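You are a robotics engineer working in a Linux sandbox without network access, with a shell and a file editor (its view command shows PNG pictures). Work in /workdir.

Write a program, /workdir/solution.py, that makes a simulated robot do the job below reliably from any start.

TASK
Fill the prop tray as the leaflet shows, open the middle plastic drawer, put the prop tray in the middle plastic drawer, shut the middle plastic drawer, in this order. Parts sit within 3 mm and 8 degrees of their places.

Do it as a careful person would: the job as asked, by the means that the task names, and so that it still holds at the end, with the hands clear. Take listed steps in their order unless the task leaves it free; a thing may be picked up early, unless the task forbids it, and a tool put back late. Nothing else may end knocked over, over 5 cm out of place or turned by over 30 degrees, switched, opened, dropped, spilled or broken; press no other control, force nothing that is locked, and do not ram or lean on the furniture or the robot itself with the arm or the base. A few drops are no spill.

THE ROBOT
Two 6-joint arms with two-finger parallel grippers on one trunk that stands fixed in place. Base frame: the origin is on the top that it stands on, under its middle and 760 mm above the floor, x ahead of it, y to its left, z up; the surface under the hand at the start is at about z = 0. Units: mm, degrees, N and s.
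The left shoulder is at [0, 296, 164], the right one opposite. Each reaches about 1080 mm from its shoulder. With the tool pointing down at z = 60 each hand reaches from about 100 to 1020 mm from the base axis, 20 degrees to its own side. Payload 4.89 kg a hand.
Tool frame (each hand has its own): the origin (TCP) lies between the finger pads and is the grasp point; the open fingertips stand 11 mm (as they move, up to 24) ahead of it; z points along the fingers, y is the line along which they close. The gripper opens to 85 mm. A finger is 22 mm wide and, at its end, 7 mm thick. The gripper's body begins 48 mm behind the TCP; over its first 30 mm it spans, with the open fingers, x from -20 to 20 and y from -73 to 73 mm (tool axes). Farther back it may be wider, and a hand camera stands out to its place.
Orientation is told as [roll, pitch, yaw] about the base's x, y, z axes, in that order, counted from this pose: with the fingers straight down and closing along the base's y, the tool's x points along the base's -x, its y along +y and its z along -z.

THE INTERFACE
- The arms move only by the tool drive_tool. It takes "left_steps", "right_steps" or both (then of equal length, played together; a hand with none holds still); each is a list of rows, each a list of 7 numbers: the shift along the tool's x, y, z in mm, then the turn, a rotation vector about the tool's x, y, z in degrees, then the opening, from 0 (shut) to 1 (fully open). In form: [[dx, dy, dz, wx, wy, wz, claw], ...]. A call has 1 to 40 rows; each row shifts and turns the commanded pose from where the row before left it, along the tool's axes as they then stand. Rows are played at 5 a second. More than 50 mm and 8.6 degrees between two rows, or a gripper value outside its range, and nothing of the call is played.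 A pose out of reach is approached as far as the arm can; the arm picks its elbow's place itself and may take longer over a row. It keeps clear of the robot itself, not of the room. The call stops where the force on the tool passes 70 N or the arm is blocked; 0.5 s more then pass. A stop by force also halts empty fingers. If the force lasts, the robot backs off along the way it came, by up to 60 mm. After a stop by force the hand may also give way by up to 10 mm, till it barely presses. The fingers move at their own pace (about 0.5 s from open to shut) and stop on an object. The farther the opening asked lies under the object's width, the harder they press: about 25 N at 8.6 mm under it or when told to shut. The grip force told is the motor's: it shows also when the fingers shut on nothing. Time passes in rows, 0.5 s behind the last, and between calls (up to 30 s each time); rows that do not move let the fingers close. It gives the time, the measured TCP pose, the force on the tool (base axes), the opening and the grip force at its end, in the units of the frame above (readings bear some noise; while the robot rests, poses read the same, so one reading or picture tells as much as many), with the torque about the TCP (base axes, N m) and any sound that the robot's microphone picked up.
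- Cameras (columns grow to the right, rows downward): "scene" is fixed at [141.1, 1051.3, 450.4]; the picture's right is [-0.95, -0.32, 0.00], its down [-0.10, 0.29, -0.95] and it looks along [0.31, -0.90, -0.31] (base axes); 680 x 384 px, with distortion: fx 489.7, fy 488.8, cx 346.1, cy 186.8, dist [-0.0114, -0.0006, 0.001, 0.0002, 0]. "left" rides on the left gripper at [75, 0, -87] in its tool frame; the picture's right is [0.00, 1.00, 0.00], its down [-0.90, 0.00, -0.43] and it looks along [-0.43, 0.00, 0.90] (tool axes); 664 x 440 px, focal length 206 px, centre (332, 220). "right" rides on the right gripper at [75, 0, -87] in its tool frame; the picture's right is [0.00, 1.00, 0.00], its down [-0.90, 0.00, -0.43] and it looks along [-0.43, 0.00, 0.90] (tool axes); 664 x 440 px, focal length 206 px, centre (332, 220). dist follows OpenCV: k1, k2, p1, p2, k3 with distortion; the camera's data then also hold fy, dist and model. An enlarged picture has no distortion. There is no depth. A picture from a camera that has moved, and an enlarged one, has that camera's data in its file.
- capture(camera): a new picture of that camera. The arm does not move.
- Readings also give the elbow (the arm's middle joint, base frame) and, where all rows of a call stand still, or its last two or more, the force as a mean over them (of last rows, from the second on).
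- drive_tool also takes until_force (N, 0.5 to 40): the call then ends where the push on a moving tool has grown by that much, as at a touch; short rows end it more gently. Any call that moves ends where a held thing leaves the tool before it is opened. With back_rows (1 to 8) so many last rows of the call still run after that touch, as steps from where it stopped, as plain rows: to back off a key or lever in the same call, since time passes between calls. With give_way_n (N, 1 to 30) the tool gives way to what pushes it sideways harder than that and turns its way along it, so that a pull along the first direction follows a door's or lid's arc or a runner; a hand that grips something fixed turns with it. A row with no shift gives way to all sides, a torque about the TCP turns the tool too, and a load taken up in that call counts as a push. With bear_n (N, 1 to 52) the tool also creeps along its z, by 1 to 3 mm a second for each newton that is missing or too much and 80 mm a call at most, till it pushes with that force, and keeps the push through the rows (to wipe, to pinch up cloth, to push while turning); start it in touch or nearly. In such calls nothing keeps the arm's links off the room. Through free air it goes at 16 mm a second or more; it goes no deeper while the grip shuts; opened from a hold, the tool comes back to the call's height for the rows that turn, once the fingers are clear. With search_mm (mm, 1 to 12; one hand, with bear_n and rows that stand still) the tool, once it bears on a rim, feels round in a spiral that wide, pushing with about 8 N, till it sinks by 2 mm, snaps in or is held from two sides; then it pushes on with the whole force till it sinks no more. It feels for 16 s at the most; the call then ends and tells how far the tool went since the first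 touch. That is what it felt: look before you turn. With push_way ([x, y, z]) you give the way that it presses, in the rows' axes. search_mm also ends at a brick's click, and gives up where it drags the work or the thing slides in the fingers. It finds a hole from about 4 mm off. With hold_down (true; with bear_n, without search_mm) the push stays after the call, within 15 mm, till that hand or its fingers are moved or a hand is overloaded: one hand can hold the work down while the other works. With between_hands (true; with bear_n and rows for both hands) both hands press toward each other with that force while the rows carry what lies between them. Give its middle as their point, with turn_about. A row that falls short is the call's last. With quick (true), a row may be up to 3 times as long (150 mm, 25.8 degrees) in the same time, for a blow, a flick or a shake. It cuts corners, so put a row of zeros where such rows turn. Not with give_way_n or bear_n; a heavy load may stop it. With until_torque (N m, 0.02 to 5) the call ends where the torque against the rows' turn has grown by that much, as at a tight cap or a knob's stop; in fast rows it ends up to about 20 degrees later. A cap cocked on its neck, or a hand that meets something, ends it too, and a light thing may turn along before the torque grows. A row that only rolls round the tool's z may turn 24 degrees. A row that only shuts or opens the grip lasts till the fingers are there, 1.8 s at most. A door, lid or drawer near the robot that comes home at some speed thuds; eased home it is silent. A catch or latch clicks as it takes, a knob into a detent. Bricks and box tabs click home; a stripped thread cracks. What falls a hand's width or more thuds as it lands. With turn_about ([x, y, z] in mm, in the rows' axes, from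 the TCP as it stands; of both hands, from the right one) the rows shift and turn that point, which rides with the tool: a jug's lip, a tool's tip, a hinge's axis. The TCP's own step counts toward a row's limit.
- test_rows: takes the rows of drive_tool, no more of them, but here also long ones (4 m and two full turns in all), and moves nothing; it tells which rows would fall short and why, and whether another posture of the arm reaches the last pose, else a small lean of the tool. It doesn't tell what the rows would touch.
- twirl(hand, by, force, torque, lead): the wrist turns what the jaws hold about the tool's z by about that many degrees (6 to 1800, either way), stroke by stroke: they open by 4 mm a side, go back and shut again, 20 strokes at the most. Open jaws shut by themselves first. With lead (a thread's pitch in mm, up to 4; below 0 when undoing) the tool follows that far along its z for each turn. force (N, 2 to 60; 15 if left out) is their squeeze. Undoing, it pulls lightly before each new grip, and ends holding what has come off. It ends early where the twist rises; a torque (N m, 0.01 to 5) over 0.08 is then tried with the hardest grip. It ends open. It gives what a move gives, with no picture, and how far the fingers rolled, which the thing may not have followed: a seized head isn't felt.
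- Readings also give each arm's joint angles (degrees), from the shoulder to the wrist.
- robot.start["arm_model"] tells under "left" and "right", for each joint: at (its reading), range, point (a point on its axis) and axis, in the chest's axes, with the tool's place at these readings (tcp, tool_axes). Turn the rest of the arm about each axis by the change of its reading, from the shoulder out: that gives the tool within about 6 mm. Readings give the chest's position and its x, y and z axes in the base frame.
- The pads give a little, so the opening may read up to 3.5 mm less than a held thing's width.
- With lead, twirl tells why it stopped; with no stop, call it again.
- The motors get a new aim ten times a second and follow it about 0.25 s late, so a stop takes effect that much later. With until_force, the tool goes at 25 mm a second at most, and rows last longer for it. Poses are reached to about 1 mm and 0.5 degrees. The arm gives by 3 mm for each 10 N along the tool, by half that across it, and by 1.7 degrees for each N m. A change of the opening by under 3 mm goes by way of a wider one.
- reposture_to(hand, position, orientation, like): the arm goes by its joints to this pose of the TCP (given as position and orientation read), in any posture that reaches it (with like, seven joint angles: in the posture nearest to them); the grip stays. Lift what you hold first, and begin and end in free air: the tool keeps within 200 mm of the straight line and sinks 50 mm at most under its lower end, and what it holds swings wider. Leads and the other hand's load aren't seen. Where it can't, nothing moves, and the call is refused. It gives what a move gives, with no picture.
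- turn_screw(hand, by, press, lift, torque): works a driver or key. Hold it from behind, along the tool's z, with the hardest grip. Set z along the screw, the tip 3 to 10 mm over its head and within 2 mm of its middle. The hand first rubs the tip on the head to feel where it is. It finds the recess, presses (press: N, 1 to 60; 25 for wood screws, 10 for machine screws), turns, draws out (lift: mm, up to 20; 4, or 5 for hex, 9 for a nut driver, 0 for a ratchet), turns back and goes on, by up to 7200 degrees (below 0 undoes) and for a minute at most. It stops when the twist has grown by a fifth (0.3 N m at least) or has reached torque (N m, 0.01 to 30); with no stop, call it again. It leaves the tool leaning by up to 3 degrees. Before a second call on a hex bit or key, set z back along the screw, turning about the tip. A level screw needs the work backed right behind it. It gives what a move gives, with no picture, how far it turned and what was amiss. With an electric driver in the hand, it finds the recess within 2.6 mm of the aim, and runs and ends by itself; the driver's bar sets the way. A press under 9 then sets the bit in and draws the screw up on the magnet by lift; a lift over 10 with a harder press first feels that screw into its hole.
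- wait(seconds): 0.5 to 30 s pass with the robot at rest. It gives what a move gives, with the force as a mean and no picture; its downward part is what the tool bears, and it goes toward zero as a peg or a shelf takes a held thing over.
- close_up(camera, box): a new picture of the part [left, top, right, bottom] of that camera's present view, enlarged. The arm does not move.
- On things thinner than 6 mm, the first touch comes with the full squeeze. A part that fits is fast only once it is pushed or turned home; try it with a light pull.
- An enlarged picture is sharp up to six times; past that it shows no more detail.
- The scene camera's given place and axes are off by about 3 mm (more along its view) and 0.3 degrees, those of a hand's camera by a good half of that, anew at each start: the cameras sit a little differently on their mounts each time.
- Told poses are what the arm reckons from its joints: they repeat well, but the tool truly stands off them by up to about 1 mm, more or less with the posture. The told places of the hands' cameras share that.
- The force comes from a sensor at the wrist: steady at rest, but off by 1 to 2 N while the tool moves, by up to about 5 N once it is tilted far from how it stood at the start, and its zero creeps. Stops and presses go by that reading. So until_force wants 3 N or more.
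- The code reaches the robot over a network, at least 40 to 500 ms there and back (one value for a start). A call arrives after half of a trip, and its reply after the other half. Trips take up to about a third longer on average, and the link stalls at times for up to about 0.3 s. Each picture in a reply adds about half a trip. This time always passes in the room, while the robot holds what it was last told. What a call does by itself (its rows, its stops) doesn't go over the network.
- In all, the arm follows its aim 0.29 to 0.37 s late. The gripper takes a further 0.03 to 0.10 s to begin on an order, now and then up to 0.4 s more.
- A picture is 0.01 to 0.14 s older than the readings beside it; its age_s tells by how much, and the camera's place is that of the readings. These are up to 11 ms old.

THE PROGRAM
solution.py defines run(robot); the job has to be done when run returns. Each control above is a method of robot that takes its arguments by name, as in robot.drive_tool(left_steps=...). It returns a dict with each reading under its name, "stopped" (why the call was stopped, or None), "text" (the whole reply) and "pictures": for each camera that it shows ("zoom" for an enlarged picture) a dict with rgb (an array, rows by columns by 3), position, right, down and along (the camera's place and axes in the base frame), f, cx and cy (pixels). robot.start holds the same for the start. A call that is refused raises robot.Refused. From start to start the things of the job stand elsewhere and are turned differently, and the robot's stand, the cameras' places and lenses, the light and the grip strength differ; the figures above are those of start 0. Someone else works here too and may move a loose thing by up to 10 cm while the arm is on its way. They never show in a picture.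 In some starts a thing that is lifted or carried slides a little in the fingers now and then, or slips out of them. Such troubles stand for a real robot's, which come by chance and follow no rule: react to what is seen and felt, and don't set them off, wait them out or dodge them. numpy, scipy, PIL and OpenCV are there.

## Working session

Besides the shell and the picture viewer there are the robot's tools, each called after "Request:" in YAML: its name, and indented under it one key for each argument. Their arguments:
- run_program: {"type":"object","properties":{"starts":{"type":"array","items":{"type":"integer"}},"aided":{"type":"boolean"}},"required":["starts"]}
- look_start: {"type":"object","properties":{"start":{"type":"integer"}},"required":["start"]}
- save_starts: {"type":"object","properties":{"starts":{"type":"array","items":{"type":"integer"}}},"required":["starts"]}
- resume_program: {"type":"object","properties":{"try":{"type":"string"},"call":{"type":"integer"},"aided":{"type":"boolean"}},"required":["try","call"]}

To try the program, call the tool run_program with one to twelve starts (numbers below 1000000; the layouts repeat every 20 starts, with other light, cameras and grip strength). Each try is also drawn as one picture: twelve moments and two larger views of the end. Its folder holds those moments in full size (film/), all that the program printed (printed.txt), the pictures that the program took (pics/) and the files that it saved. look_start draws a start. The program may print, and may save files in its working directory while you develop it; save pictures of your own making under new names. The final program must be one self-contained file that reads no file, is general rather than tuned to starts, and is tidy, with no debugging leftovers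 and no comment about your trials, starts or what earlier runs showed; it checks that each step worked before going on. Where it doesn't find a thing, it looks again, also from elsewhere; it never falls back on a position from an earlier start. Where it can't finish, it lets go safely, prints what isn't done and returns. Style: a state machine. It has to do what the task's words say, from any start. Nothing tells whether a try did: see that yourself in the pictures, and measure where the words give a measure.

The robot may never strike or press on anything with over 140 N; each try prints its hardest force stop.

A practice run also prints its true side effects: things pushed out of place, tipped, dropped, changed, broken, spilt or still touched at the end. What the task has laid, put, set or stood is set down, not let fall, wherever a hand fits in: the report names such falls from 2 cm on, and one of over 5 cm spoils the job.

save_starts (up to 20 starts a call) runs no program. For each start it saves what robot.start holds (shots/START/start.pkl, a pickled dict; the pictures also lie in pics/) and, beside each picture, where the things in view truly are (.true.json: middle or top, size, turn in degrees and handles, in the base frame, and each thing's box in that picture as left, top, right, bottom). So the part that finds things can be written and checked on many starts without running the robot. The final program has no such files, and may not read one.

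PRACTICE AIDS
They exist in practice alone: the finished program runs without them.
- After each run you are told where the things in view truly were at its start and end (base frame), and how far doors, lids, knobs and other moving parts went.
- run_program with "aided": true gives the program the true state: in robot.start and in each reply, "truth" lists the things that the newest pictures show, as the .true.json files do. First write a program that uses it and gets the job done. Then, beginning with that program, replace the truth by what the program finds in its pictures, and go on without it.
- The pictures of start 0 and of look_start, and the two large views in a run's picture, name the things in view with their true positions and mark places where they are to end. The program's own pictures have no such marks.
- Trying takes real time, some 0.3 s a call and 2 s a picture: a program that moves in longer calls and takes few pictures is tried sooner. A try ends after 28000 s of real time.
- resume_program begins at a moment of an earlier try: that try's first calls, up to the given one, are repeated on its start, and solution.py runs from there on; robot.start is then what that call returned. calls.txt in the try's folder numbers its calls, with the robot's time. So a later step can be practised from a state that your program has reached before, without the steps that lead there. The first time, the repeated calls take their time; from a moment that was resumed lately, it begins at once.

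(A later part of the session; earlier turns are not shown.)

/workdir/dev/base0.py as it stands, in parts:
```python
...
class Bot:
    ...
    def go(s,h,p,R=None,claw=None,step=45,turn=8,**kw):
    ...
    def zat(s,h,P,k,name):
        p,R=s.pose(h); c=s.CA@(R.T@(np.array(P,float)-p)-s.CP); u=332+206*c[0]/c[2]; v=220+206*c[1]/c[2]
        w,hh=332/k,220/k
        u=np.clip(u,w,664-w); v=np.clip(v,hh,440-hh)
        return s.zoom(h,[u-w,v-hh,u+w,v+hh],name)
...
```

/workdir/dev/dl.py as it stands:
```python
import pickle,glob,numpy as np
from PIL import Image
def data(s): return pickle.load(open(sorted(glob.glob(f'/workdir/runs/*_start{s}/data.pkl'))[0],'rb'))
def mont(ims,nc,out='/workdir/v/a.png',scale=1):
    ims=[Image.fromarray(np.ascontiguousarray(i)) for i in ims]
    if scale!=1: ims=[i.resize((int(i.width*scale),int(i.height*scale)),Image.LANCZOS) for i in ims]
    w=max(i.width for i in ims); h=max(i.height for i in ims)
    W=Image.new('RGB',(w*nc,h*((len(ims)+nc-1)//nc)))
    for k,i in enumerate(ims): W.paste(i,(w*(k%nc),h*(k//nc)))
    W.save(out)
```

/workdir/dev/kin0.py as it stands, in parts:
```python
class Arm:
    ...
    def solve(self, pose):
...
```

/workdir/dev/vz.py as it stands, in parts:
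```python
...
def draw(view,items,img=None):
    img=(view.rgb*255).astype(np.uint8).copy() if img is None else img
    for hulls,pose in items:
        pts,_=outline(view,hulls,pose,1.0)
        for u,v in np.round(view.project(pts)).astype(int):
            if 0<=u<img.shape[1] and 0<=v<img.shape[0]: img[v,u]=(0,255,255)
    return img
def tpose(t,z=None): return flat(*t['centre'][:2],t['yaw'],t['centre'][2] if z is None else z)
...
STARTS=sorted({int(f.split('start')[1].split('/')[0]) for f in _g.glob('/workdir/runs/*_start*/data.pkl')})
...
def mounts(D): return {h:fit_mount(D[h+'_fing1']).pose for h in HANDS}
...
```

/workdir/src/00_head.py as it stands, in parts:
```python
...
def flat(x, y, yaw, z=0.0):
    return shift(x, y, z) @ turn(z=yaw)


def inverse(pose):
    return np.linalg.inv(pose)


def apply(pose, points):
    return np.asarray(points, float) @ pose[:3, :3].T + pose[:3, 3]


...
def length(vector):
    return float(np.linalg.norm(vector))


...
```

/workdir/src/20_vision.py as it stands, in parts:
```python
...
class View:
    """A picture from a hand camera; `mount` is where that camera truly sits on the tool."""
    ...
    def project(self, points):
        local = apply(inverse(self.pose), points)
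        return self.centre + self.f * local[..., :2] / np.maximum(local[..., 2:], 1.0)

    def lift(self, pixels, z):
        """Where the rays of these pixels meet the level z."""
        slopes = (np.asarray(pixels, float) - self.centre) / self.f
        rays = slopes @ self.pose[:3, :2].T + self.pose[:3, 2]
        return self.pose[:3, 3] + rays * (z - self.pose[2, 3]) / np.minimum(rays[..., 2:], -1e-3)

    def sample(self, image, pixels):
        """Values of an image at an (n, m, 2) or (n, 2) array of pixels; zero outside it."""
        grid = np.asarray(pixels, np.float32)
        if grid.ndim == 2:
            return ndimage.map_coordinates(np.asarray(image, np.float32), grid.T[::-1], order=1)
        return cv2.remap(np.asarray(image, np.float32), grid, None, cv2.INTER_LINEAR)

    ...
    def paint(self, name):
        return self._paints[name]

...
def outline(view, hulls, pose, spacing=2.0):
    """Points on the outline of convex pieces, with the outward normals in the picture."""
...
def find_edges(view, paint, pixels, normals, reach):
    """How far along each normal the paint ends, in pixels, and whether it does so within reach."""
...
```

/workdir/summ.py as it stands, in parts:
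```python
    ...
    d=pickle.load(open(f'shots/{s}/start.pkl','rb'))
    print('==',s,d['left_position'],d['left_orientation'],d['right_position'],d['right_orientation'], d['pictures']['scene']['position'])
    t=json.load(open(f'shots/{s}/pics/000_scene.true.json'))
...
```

View /workdir/v/a.png

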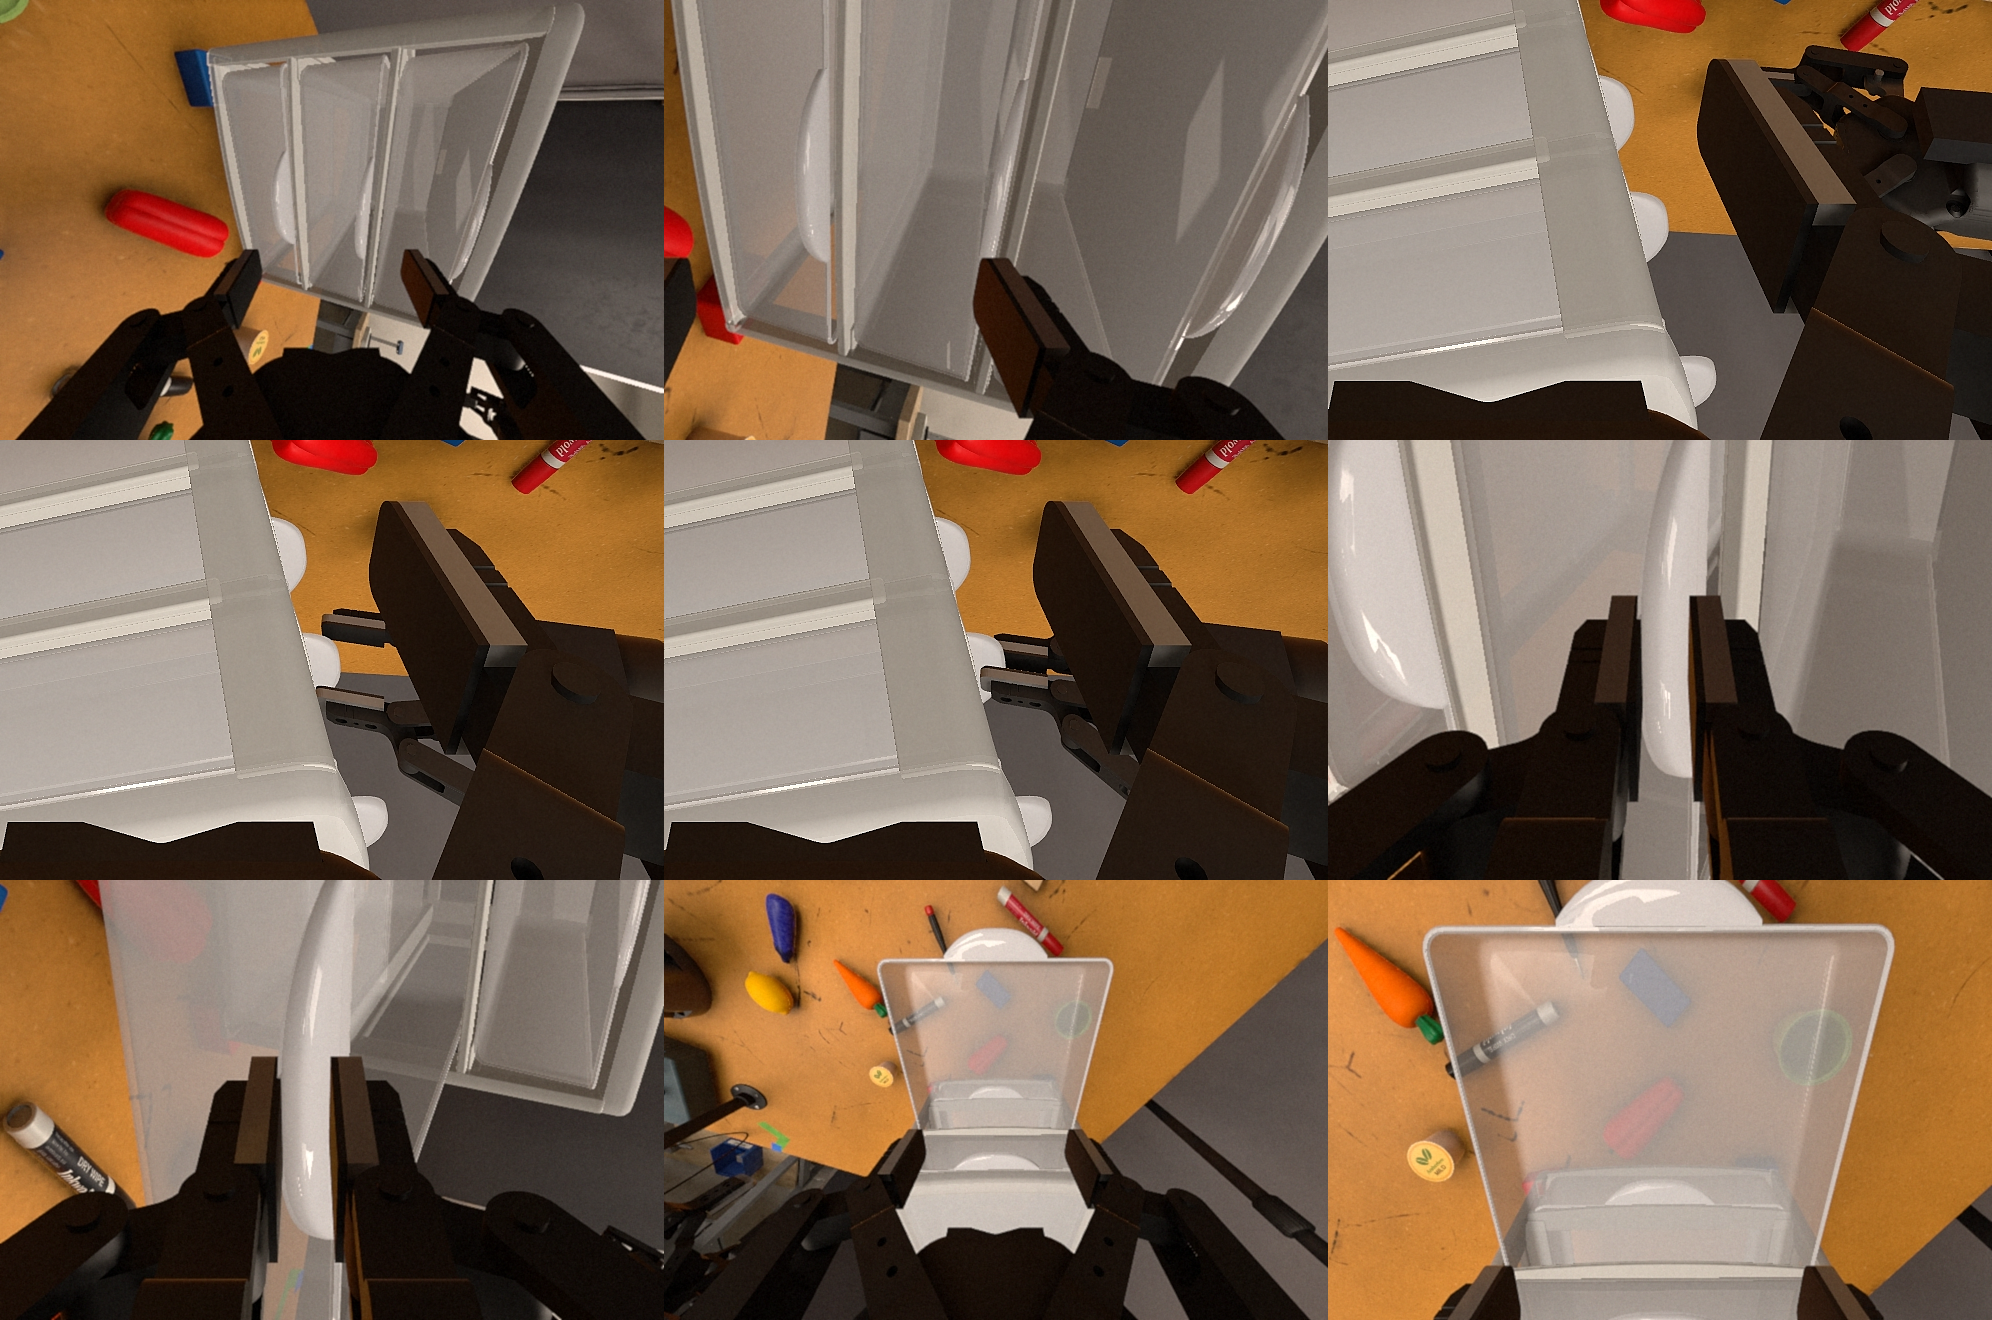

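```bash
cd /workdir && cat >> dev/vz.py <<'E'
def cabpose(T):
    d=[t for t in T if t['name']=='middle plastic drawer'][0]; i=[t for t in T if t['name']=='middle plastic drawer inside']
    v=np.array(d['centre'][:2])-d['handles'][0][:2]
    return flat(*d['handles'][0][:2],np.degrees(np.arctan2(v[1],v[0])))
def shot_truth(s):
    import json
    out=[]
    for f in _g.glob(f'/workdir/shots/{s%20}/pics/*.true.json'):
        j=json.load(open(f)); j=j['things'] if isinstance(j,dict) else j
        for t in j:
            t.pop('box',None)
            if t not in out: out.append(t)
    return out
E
cat > dev/t12.py <<'E'
exec(open('dev/vz.py').read())
C=cabpose(shot_truth(8))
v=View(pickle.load(open('runs/004_start8/D9.pkl','rb')))
for n,p,z in (('rim',[(95,62),(566,62),(330,46),(130,46),(540,47),(184,385),(491,385)],186),('floor',[(150,75),(505,75),(197,300),(468,300)],121),('bar',[(330,386),(330,400)],198),('lip',[(228,44),(434,44)],186),('toplip',[(330,432)],266)):
    print(n,apply(inverse(C),v.lift(p,z)).round(0).tolist())
ims=[]
H=[box((12,334),(-135,135),(30,287))]
for s in (12,2,17):
    D,T=data(s); C=cabpose(T); M=mounts(D)
    for k in ('left_s1','right_s1','right_cabz'):
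        v=View(D[k],M[k.split('_')[0]]); ims.append(draw(v,[(H,C)]))
D,T=data(2);ims+=[D['left_rack0']['rgb'],D['left_rack1']['rgb'],D['left_leaf']['rgb']]
mont(ims,3)
E
python3 dev/t12.py
```

```text
rim [[-192.0, -116.0, 186.0], [-190.0, 116.0, 186.0], [-197.0, -0.0, 186.0], [-198.0, -97.0, 186.0], [-196.0, 102.0, 186.0], [13.0, -112.0, 186.0], [16.0, 120.0, 186.0]]
floor [[-186.0, -114.0, 121.0], [-184.0, 111.0, 121.0], [-24.0, -113.0, 121.0], [-22.0, 115.0, 121.0]]
bar [[5.0, -2.0, 198.0], [19.0, -2.0, 198.0]]
lip [[-199.0, -49.0, 186.0], [-198.0, 50.0, 186.0]]
toplip [[-19.0, -2.0, 266.0]]
```

View /workdir/v/a.png

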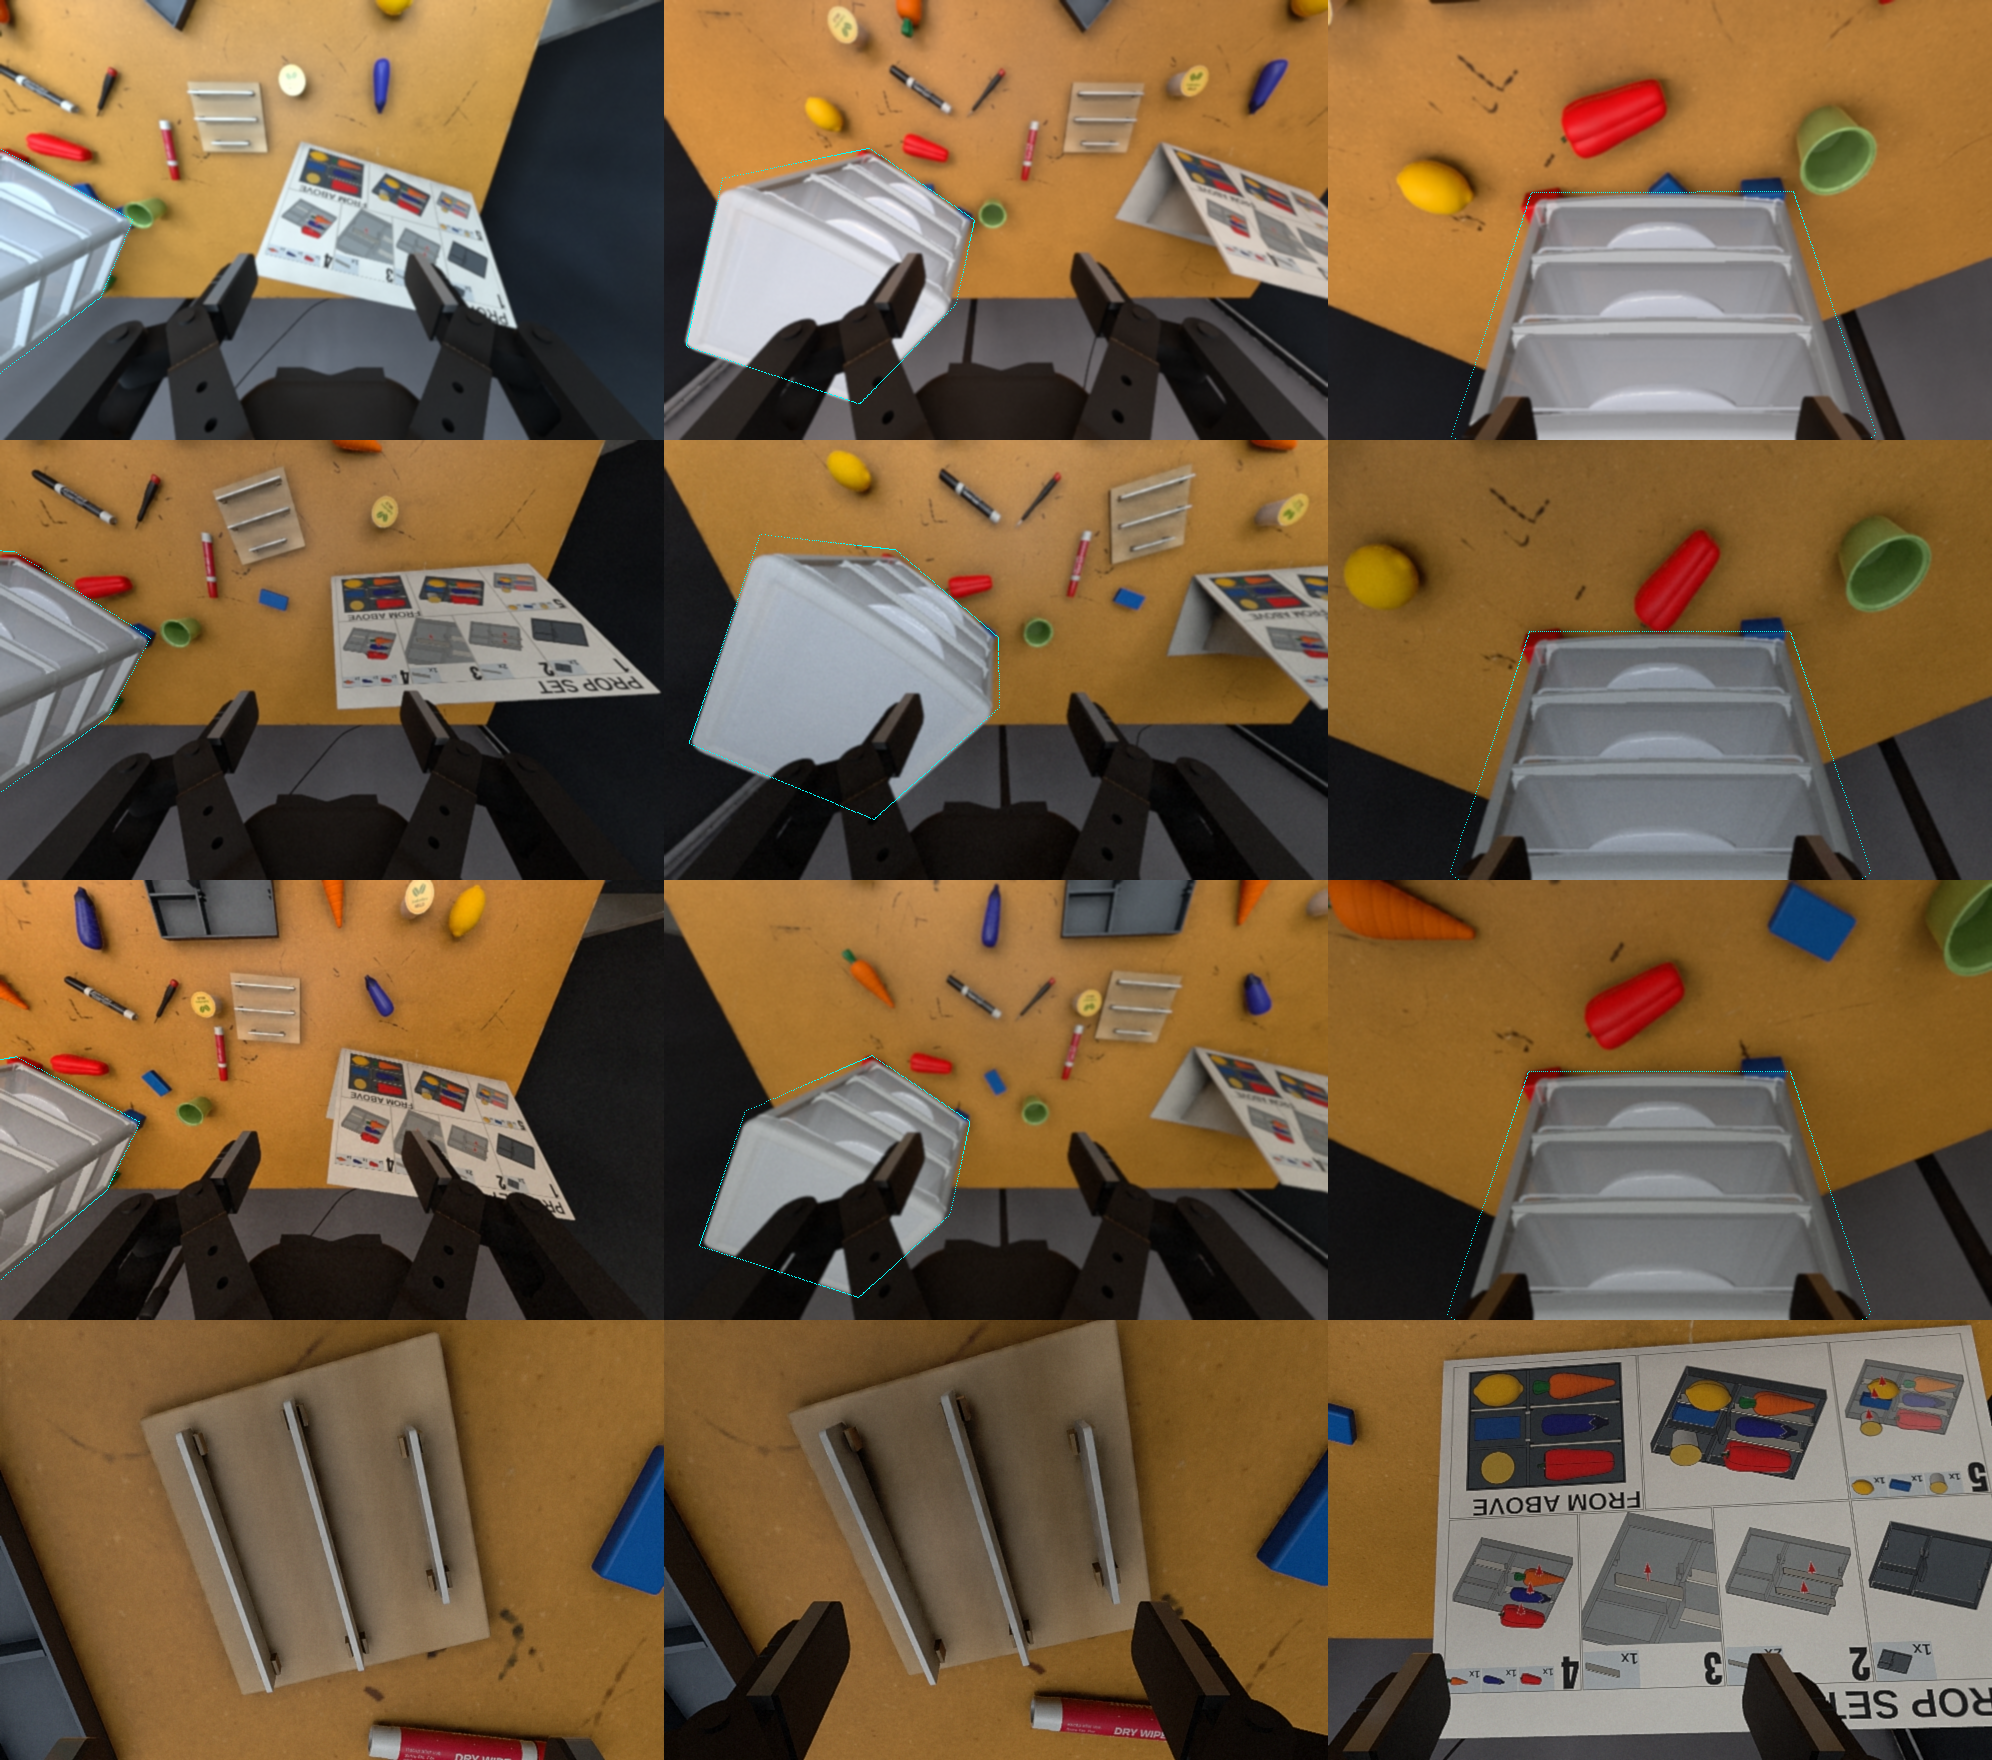

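```bash
cd /workdir && cat > dev/t13.py <<'E'
exec(open('dev/vz.py').read())
from scipy.optimize import least_squares
def tri(obs):
    return least_squares(lambda P:np.hstack([v.project(P)-np.array(p) for v,p in obs]),[600,200,50]).x
D,T=data(12); M=mounts(D); L=View(D['left_s1'],M['left']); R=View(D['right_s1'],M['right'])
a=tri([(L,(302,142)),(R,(497,143))]); b=tri([(L,(255,275)),(R,(567,274))]); c=L.lift((471,191),a[2]); d=R.lift((452,217),2)
print(a,b,c,d,length(c-a),length(b-a),length((b-a)[:2]),length(d-a))
D,T=data(2); M=mounts(D); L=View(D['left_s1'],M['left'])
a,c=L.lift([(331,137),(529,124)],3); b,e=L.lift([(336,268),(659,252)],b[2]); print(a,b,c,e,length(c-a),length(e-b),length((b-a)[:2]))
K=View(D['left_rack0'],M['left']); t=sorted([x for x in T if x['name']=='long divider'],key=lambda t:t['centre'][0])[1]
print(apply(inverse(tpose(t,0)),K.lift([(141,100),(437,12),(489,317),(244,373)],12)))
def cab(p):
    x0,x1,w,r,x2,z0,z1,dt,wt=p
    def ring(z,ins,wi): return [(x+ins,s*y,z) for s in(-1,1) for x,y in ((x0,0),((3*x0+x1)/4,(w-r)/2),(x1,w-r-wi),(x1+r*.3,w-r*.3-wi),(x1+r,w-wi))]+[(x,s*y,z) for s in (-1,1) for x,y in ((x2-r,w-wi),(x2,w-r-wi))]
    return [np.array(ring(z0,0,0)+ring(z1-10,dt,0)+ring(z1,dt+wt,wt))]
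obs=[]
for s in STARTS:
    D,T=data(s); C=cabpose(T); M=mounts(D)
    obs+=[(View(D[k],M[k.split('_')[0]]),C) for k in ('left_s1','right_s1','right_cabz','right_cab','right_s0','left_s0')]
p=np.array([18,24,131,10,330,31,285,0,8.])
for it in range(8):
    J=[];r=[]
    for v,C in obs:
        pts,n=outline(v,cab(p),C,4); px=v.project(pts); o,ok=find_edges(v,'white',px,n,6 if it<4 else 3)
        ok&=(v.sample(v.open,px-5*n)>.99)&(v.sample(v.open&v.paint('table'),px+(o[:,None]+4)*n)>.99)
        n=n[ok]; e=px[ok]+o[ok,None]*n
        f=lambda q:(v.project(apply(C,cab(q)[0]))@n.T).max(0)-np.sum(e*n,1)
        r.append(f(p)); J.append(np.array([(f(p+.2*d)-f(p-.2*d))/.4 for d in np.eye(9)]).T)
    J=np.vstack(J); r=np.hstack(r); w=1/(1+r**2)
    p-=np.linalg.solve((J.T*w)@J+np.eye(9)*2,(J.T*w)@r); print(p,np.median(abs(r)),len(r))
E
python3 dev/t13.py
```

```text
[527.67 135.87  -0.72] [676.9   95.04 259.33] [638.71 542.35  -0.72] [708.24  79.6    2.  ] 421.369848993893 302.5900732659441 154.7079940823486 189.15371107327672
[516.17 200.42   3.  ] [669.1  207.75 259.33] [490.46 624.1    3.  ] [642.53 638.73 259.33] 424.4577554275793 431.7977062302562 153.11090879935523
[[-69.03 -63.52  12.  ]
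 [-68.99  63.9   12.  ]
 [ 69.91  62.98  12.  ]
 [ 68.35 -63.97  12.  ]]
[ 15.01  22.46 133.87   9.38 330.03  28.34 285.1    0.94   8.  ] 2.392970129515816 3475
[ 15.04  22.46 134.6    9.37 330.1   27.84 285.3    1.96   7.93] 0.5923448164430738 3515
[ 15.19  22.54 134.92   9.03 330.16  27.52 285.78   2.7    7.89] 0.6089881817926823 3523
[ 15.32  22.56 135.05   8.57 330.16  27.34 286.35   3.36   7.82] 0.6101364074464186 3533
[ 15.4   22.6  135.11   8.13 330.18  27.21 286.89   3.88   7.82] 0.5869221870071328 3529
[ 15.46  22.62 135.1    7.74 330.18  27.14 287.37   4.3    7.82] 0.5819111125170959 3525
[ 15.48  22.63 135.1    7.46 330.15  27.12 288.07   4.66   7.76] 0.5647997826011419 3529
[ 15.5   22.63 135.09   7.27 330.15  27.1  288.59   4.93   7.73] 0.560278923732966 3533
```

```bash
cd /workdir && ls runs/005_start2/pics | head -12; cat runs/005_start2/pics/$(ls runs/005_start2/pics | grep zoom.json | head -1); echo; head -c 900 runs/005_start2/calls.txt; echo; cat runs/005_start2/printed.txt | head -30; du -sh runs; df -h /workdir | tail -1
cat > dev/e5.py <<'E'
def run(robot):
    import sys
    b=Bot(robot); so=sys.stdout; sys.stdout=open('log.txt','w'); D={}
    b.keep=lambda name,pic: D.__setitem__(name,dict(pic,read={k:v for k,v in b.last.items() if k.startswith(('left_','right_'))}))
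    b.go('left',[450,350,400],[0,0,0]); b.go('right',[420,-250,380],[0,0,0])
    b.go('right',[420,-250,170],[0,0,0])
    b.go('left',[420,230,330],[0,-50,-90]); b.go('left',[420,130,170],[0,-90,-90])
    for yaw,claw in ((0,1),(-45,1),(-90,1),(-90,.5),(-90,0)):
        b.go('right',[420,-250,170],[0,0,yaw],claw=claw); b.go('right',[420,-250,170],[0,0,yaw],claw=claw)
        b.zat('left',[420,-250,250],4,f'a{yaw}_{claw}')
        if claw==1: b.zat('left',[420,-250,330],2,f'b{yaw}_{claw}')
    pickle.dump(D,open('grip.pkl','wb')); sys.stdout.close(); sys.stdout=so
E
cat dev/base0.py dev/e5.py > solution.py
```

```text
000_left.json
000_left.png
000_right.json
000_right.png
000_scene.json
000_scene.png
003_left.json
003_left.png
004_right.json
004_right.png
007_left.json
007_left.png
{"position": [265.2, 240.1, 488.1], "right": [0.0008, 1.0, -0.0001], "down": [0.9025, -0.0006, 0.4309], "along": [0.4309, -0.0003, -0.9025], "f": 526.0, "cx": 332.0, "cy": 77.0, "age_s": 0.027}
1 1.4 s drive_tool
2 4.1 s drive_tool
3 4.3 s capture
4 4.7 s capture
5 6.9 s drive_tool
6 7.1 s capture
7 7.5 s capture
8 7.8 s close_up
9 8.2 s close_up
10 10.8 s drive_tool
11 11.0 s close_up
12 11.4 s capture
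13 11.7 s close_up
14 14.3 s drive_tool
15 16.2 s drive_tool
16 16.5 s close_up
17 18.1 s drive_tool
18 18.3 s close_up
19 21.2 s drive_tool
20 22.3 s drive_tool
21 22.6 s close_up
22 25.9 s drive_tool
23 27.0 s drive_tool
24 27.3 s close_up
25 30.7 s drive_tool
26 31.8 s drive_tool
27 32.1 s close_up
28 32.4 s close_up
29 34.6 s drive_tool
30 34.8 s close_up
31 36.4 s drive_tool
32 36.6 s close_up
33 40.0 s drive_tool
34 42.3 s drive_tool
35 42.5 s close_up
36 44.8 s drive_tool
37 45.0 s close_up
38 47.4 s drive_tool
39 47.7 s close_up
40 50.5 s drive_tool
41 50.7 s close_up
42 53.1 s drive_tool
43 55.6 s drive_tool
44 56.7 s drive_tool
45 56.9 s close_up
46 60.4 s drive_tool
4
324M	runs
/dev/vda        252G  1.8G   80G   3% /
```

Request:
run_program:
  starts: [8]
  aided: true

```text
start 8: the program ran to its end; ended at 23 s after 23 calls; force stops 0; side effects: none; picture: runs/006_start8/film.png
truly, at the start (base frame, mm): prop tray middle [300.0, 5.0, 28.0], turned -114.0 degrees; long divider middle [473.0, 50.0, 22.0], turned -91.0 degrees; long divider middle [518.0, 49.0, 22.0], turned -91.0 degrees; short divider middle [563.0, 48.0, 22.0], turned -91.0 degrees; toy carrot middle [381.0, -276.0, 20.0], turned -20.0 degrees; toy eggplant middle [259.0, -252.0, 16.0], turned 91.0 degrees; toy pepper middle [631.0, -277.0, 22.0], turned -107.0 degrees; toy lemon middle [249.0, -355.0, 25.0], turned 139.0 degrees; flat wooden bar middle [587.0, -166.0, 8.0], turned -14.0 degrees; coffee pod middle [458.0, -413.0, 22.0], turned 67.0 degrees; toy carrot middle [420.0, 297.0, 20.0], turned 179.0 degrees; toy eggplant middle [390.0, 201.0, 16.0], turned -162.0 degrees; toy lemon middle [445.0, 411.0, 25.0], turned 14.0 degrees; coffee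 pod middle [317.0, 340.0, 22.0], turned -112.0 degrees; middle plastic drawer middle [747.0, -453.0, 136.0], slid to 0.0 (shut 0.0, open 210.0); middle plastic drawer inside top [724.0, -411.0, 122.0], turned -151.0 degrees
truly, at the end (base frame, mm): prop tray middle [300.0, 5.0, 28.0], turned -114.0 degrees; long divider middle [473.0, 50.0, 22.0], turned -91.0 degrees; long divider middle [518.0, 49.0, 22.0], turned -91.0 degrees; short divider middle [563.0, 48.0, 22.0], turned -91.0 degrees; toy carrot middle [381.0, -276.0, 20.0], turned -20.0 degrees; toy eggplant middle [259.0, -252.0, 16.0], turned 91.0 degrees; toy pepper middle [631.0, -277.0, 22.0], turned -107.0 degrees; toy lemon middle [249.0, -355.0, 25.0], turned 139.0 degrees; flat wooden bar middle [587.0, -166.0, 8.0], turned -14.0 degrees; coffee pod middle [458.0, -413.0, 22.0], turned 67.0 degrees; toy carrot middle [420.0, 297.0, 20.0], turned 179.0 degrees; toy eggplant middle [390.0, 201.0, 16.0], turned -162.0 degrees; toy lemon middle [445.0, 411.0, 25.0], turned 14.0 degrees; coffee pod middle [317.0, 340.0, 22.0], turned -112.0 degrees; middle plastic drawer middle [747.0, -453.0, 136.0], slid to 0.0 (shut 0.0, open 210.0); middle plastic drawer inside top [724.0, -411.0, 122.0], turned -151.0 degrees
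truly, parts that move: middle plastic drawer slides from 0 (shut) to 210 (open) mm: 0 at the start, 0 to 0 on the way, 0 at the end
```

```bash
cd /workdir && cat > dev/t14.py <<'E'
exec(open('dev/vz.py').read())
D=pickle.load(open('runs/006_start8/grip.pkl','rb'))
ims=[]
for k in ('a0_1','a-90_1','a-90_0.5','a-90_0','b0_1','b-90_1'):
    v=View(D[k]); p=np.array(D[k]['read']['right_position']); sc=2.6 if k[0]=='a' else 1.4
    u,w=np.meshgrid((np.arange(640)-320)/sc,(600-np.arange(680))/sc)
    P=np.stack([p[0]+u,p[1]+0*u,p[2]+w],-1); im=(np.clip(v.sample(v.rgb,v.project(P)),0,1)**.45*255).astype(np.uint8).copy()
    for t in range(-240,460,20):
        x=int(320+t*sc); y=int(600-t*sc)
        if 0<=x<640: im[::4,x]=(0,255,0); cv2.putText(im,str(t),(x-12,675),0,.33,(255,255,0))
        if 0<=y<680: im[y,::4]=(0,255,0); cv2.putText(im,str(t),(0,y),0,.4,(255,255,0))
    ims.append(im)
mont(ims,3)
E
python3 dev/t14.py
```

```text
(no output)
```

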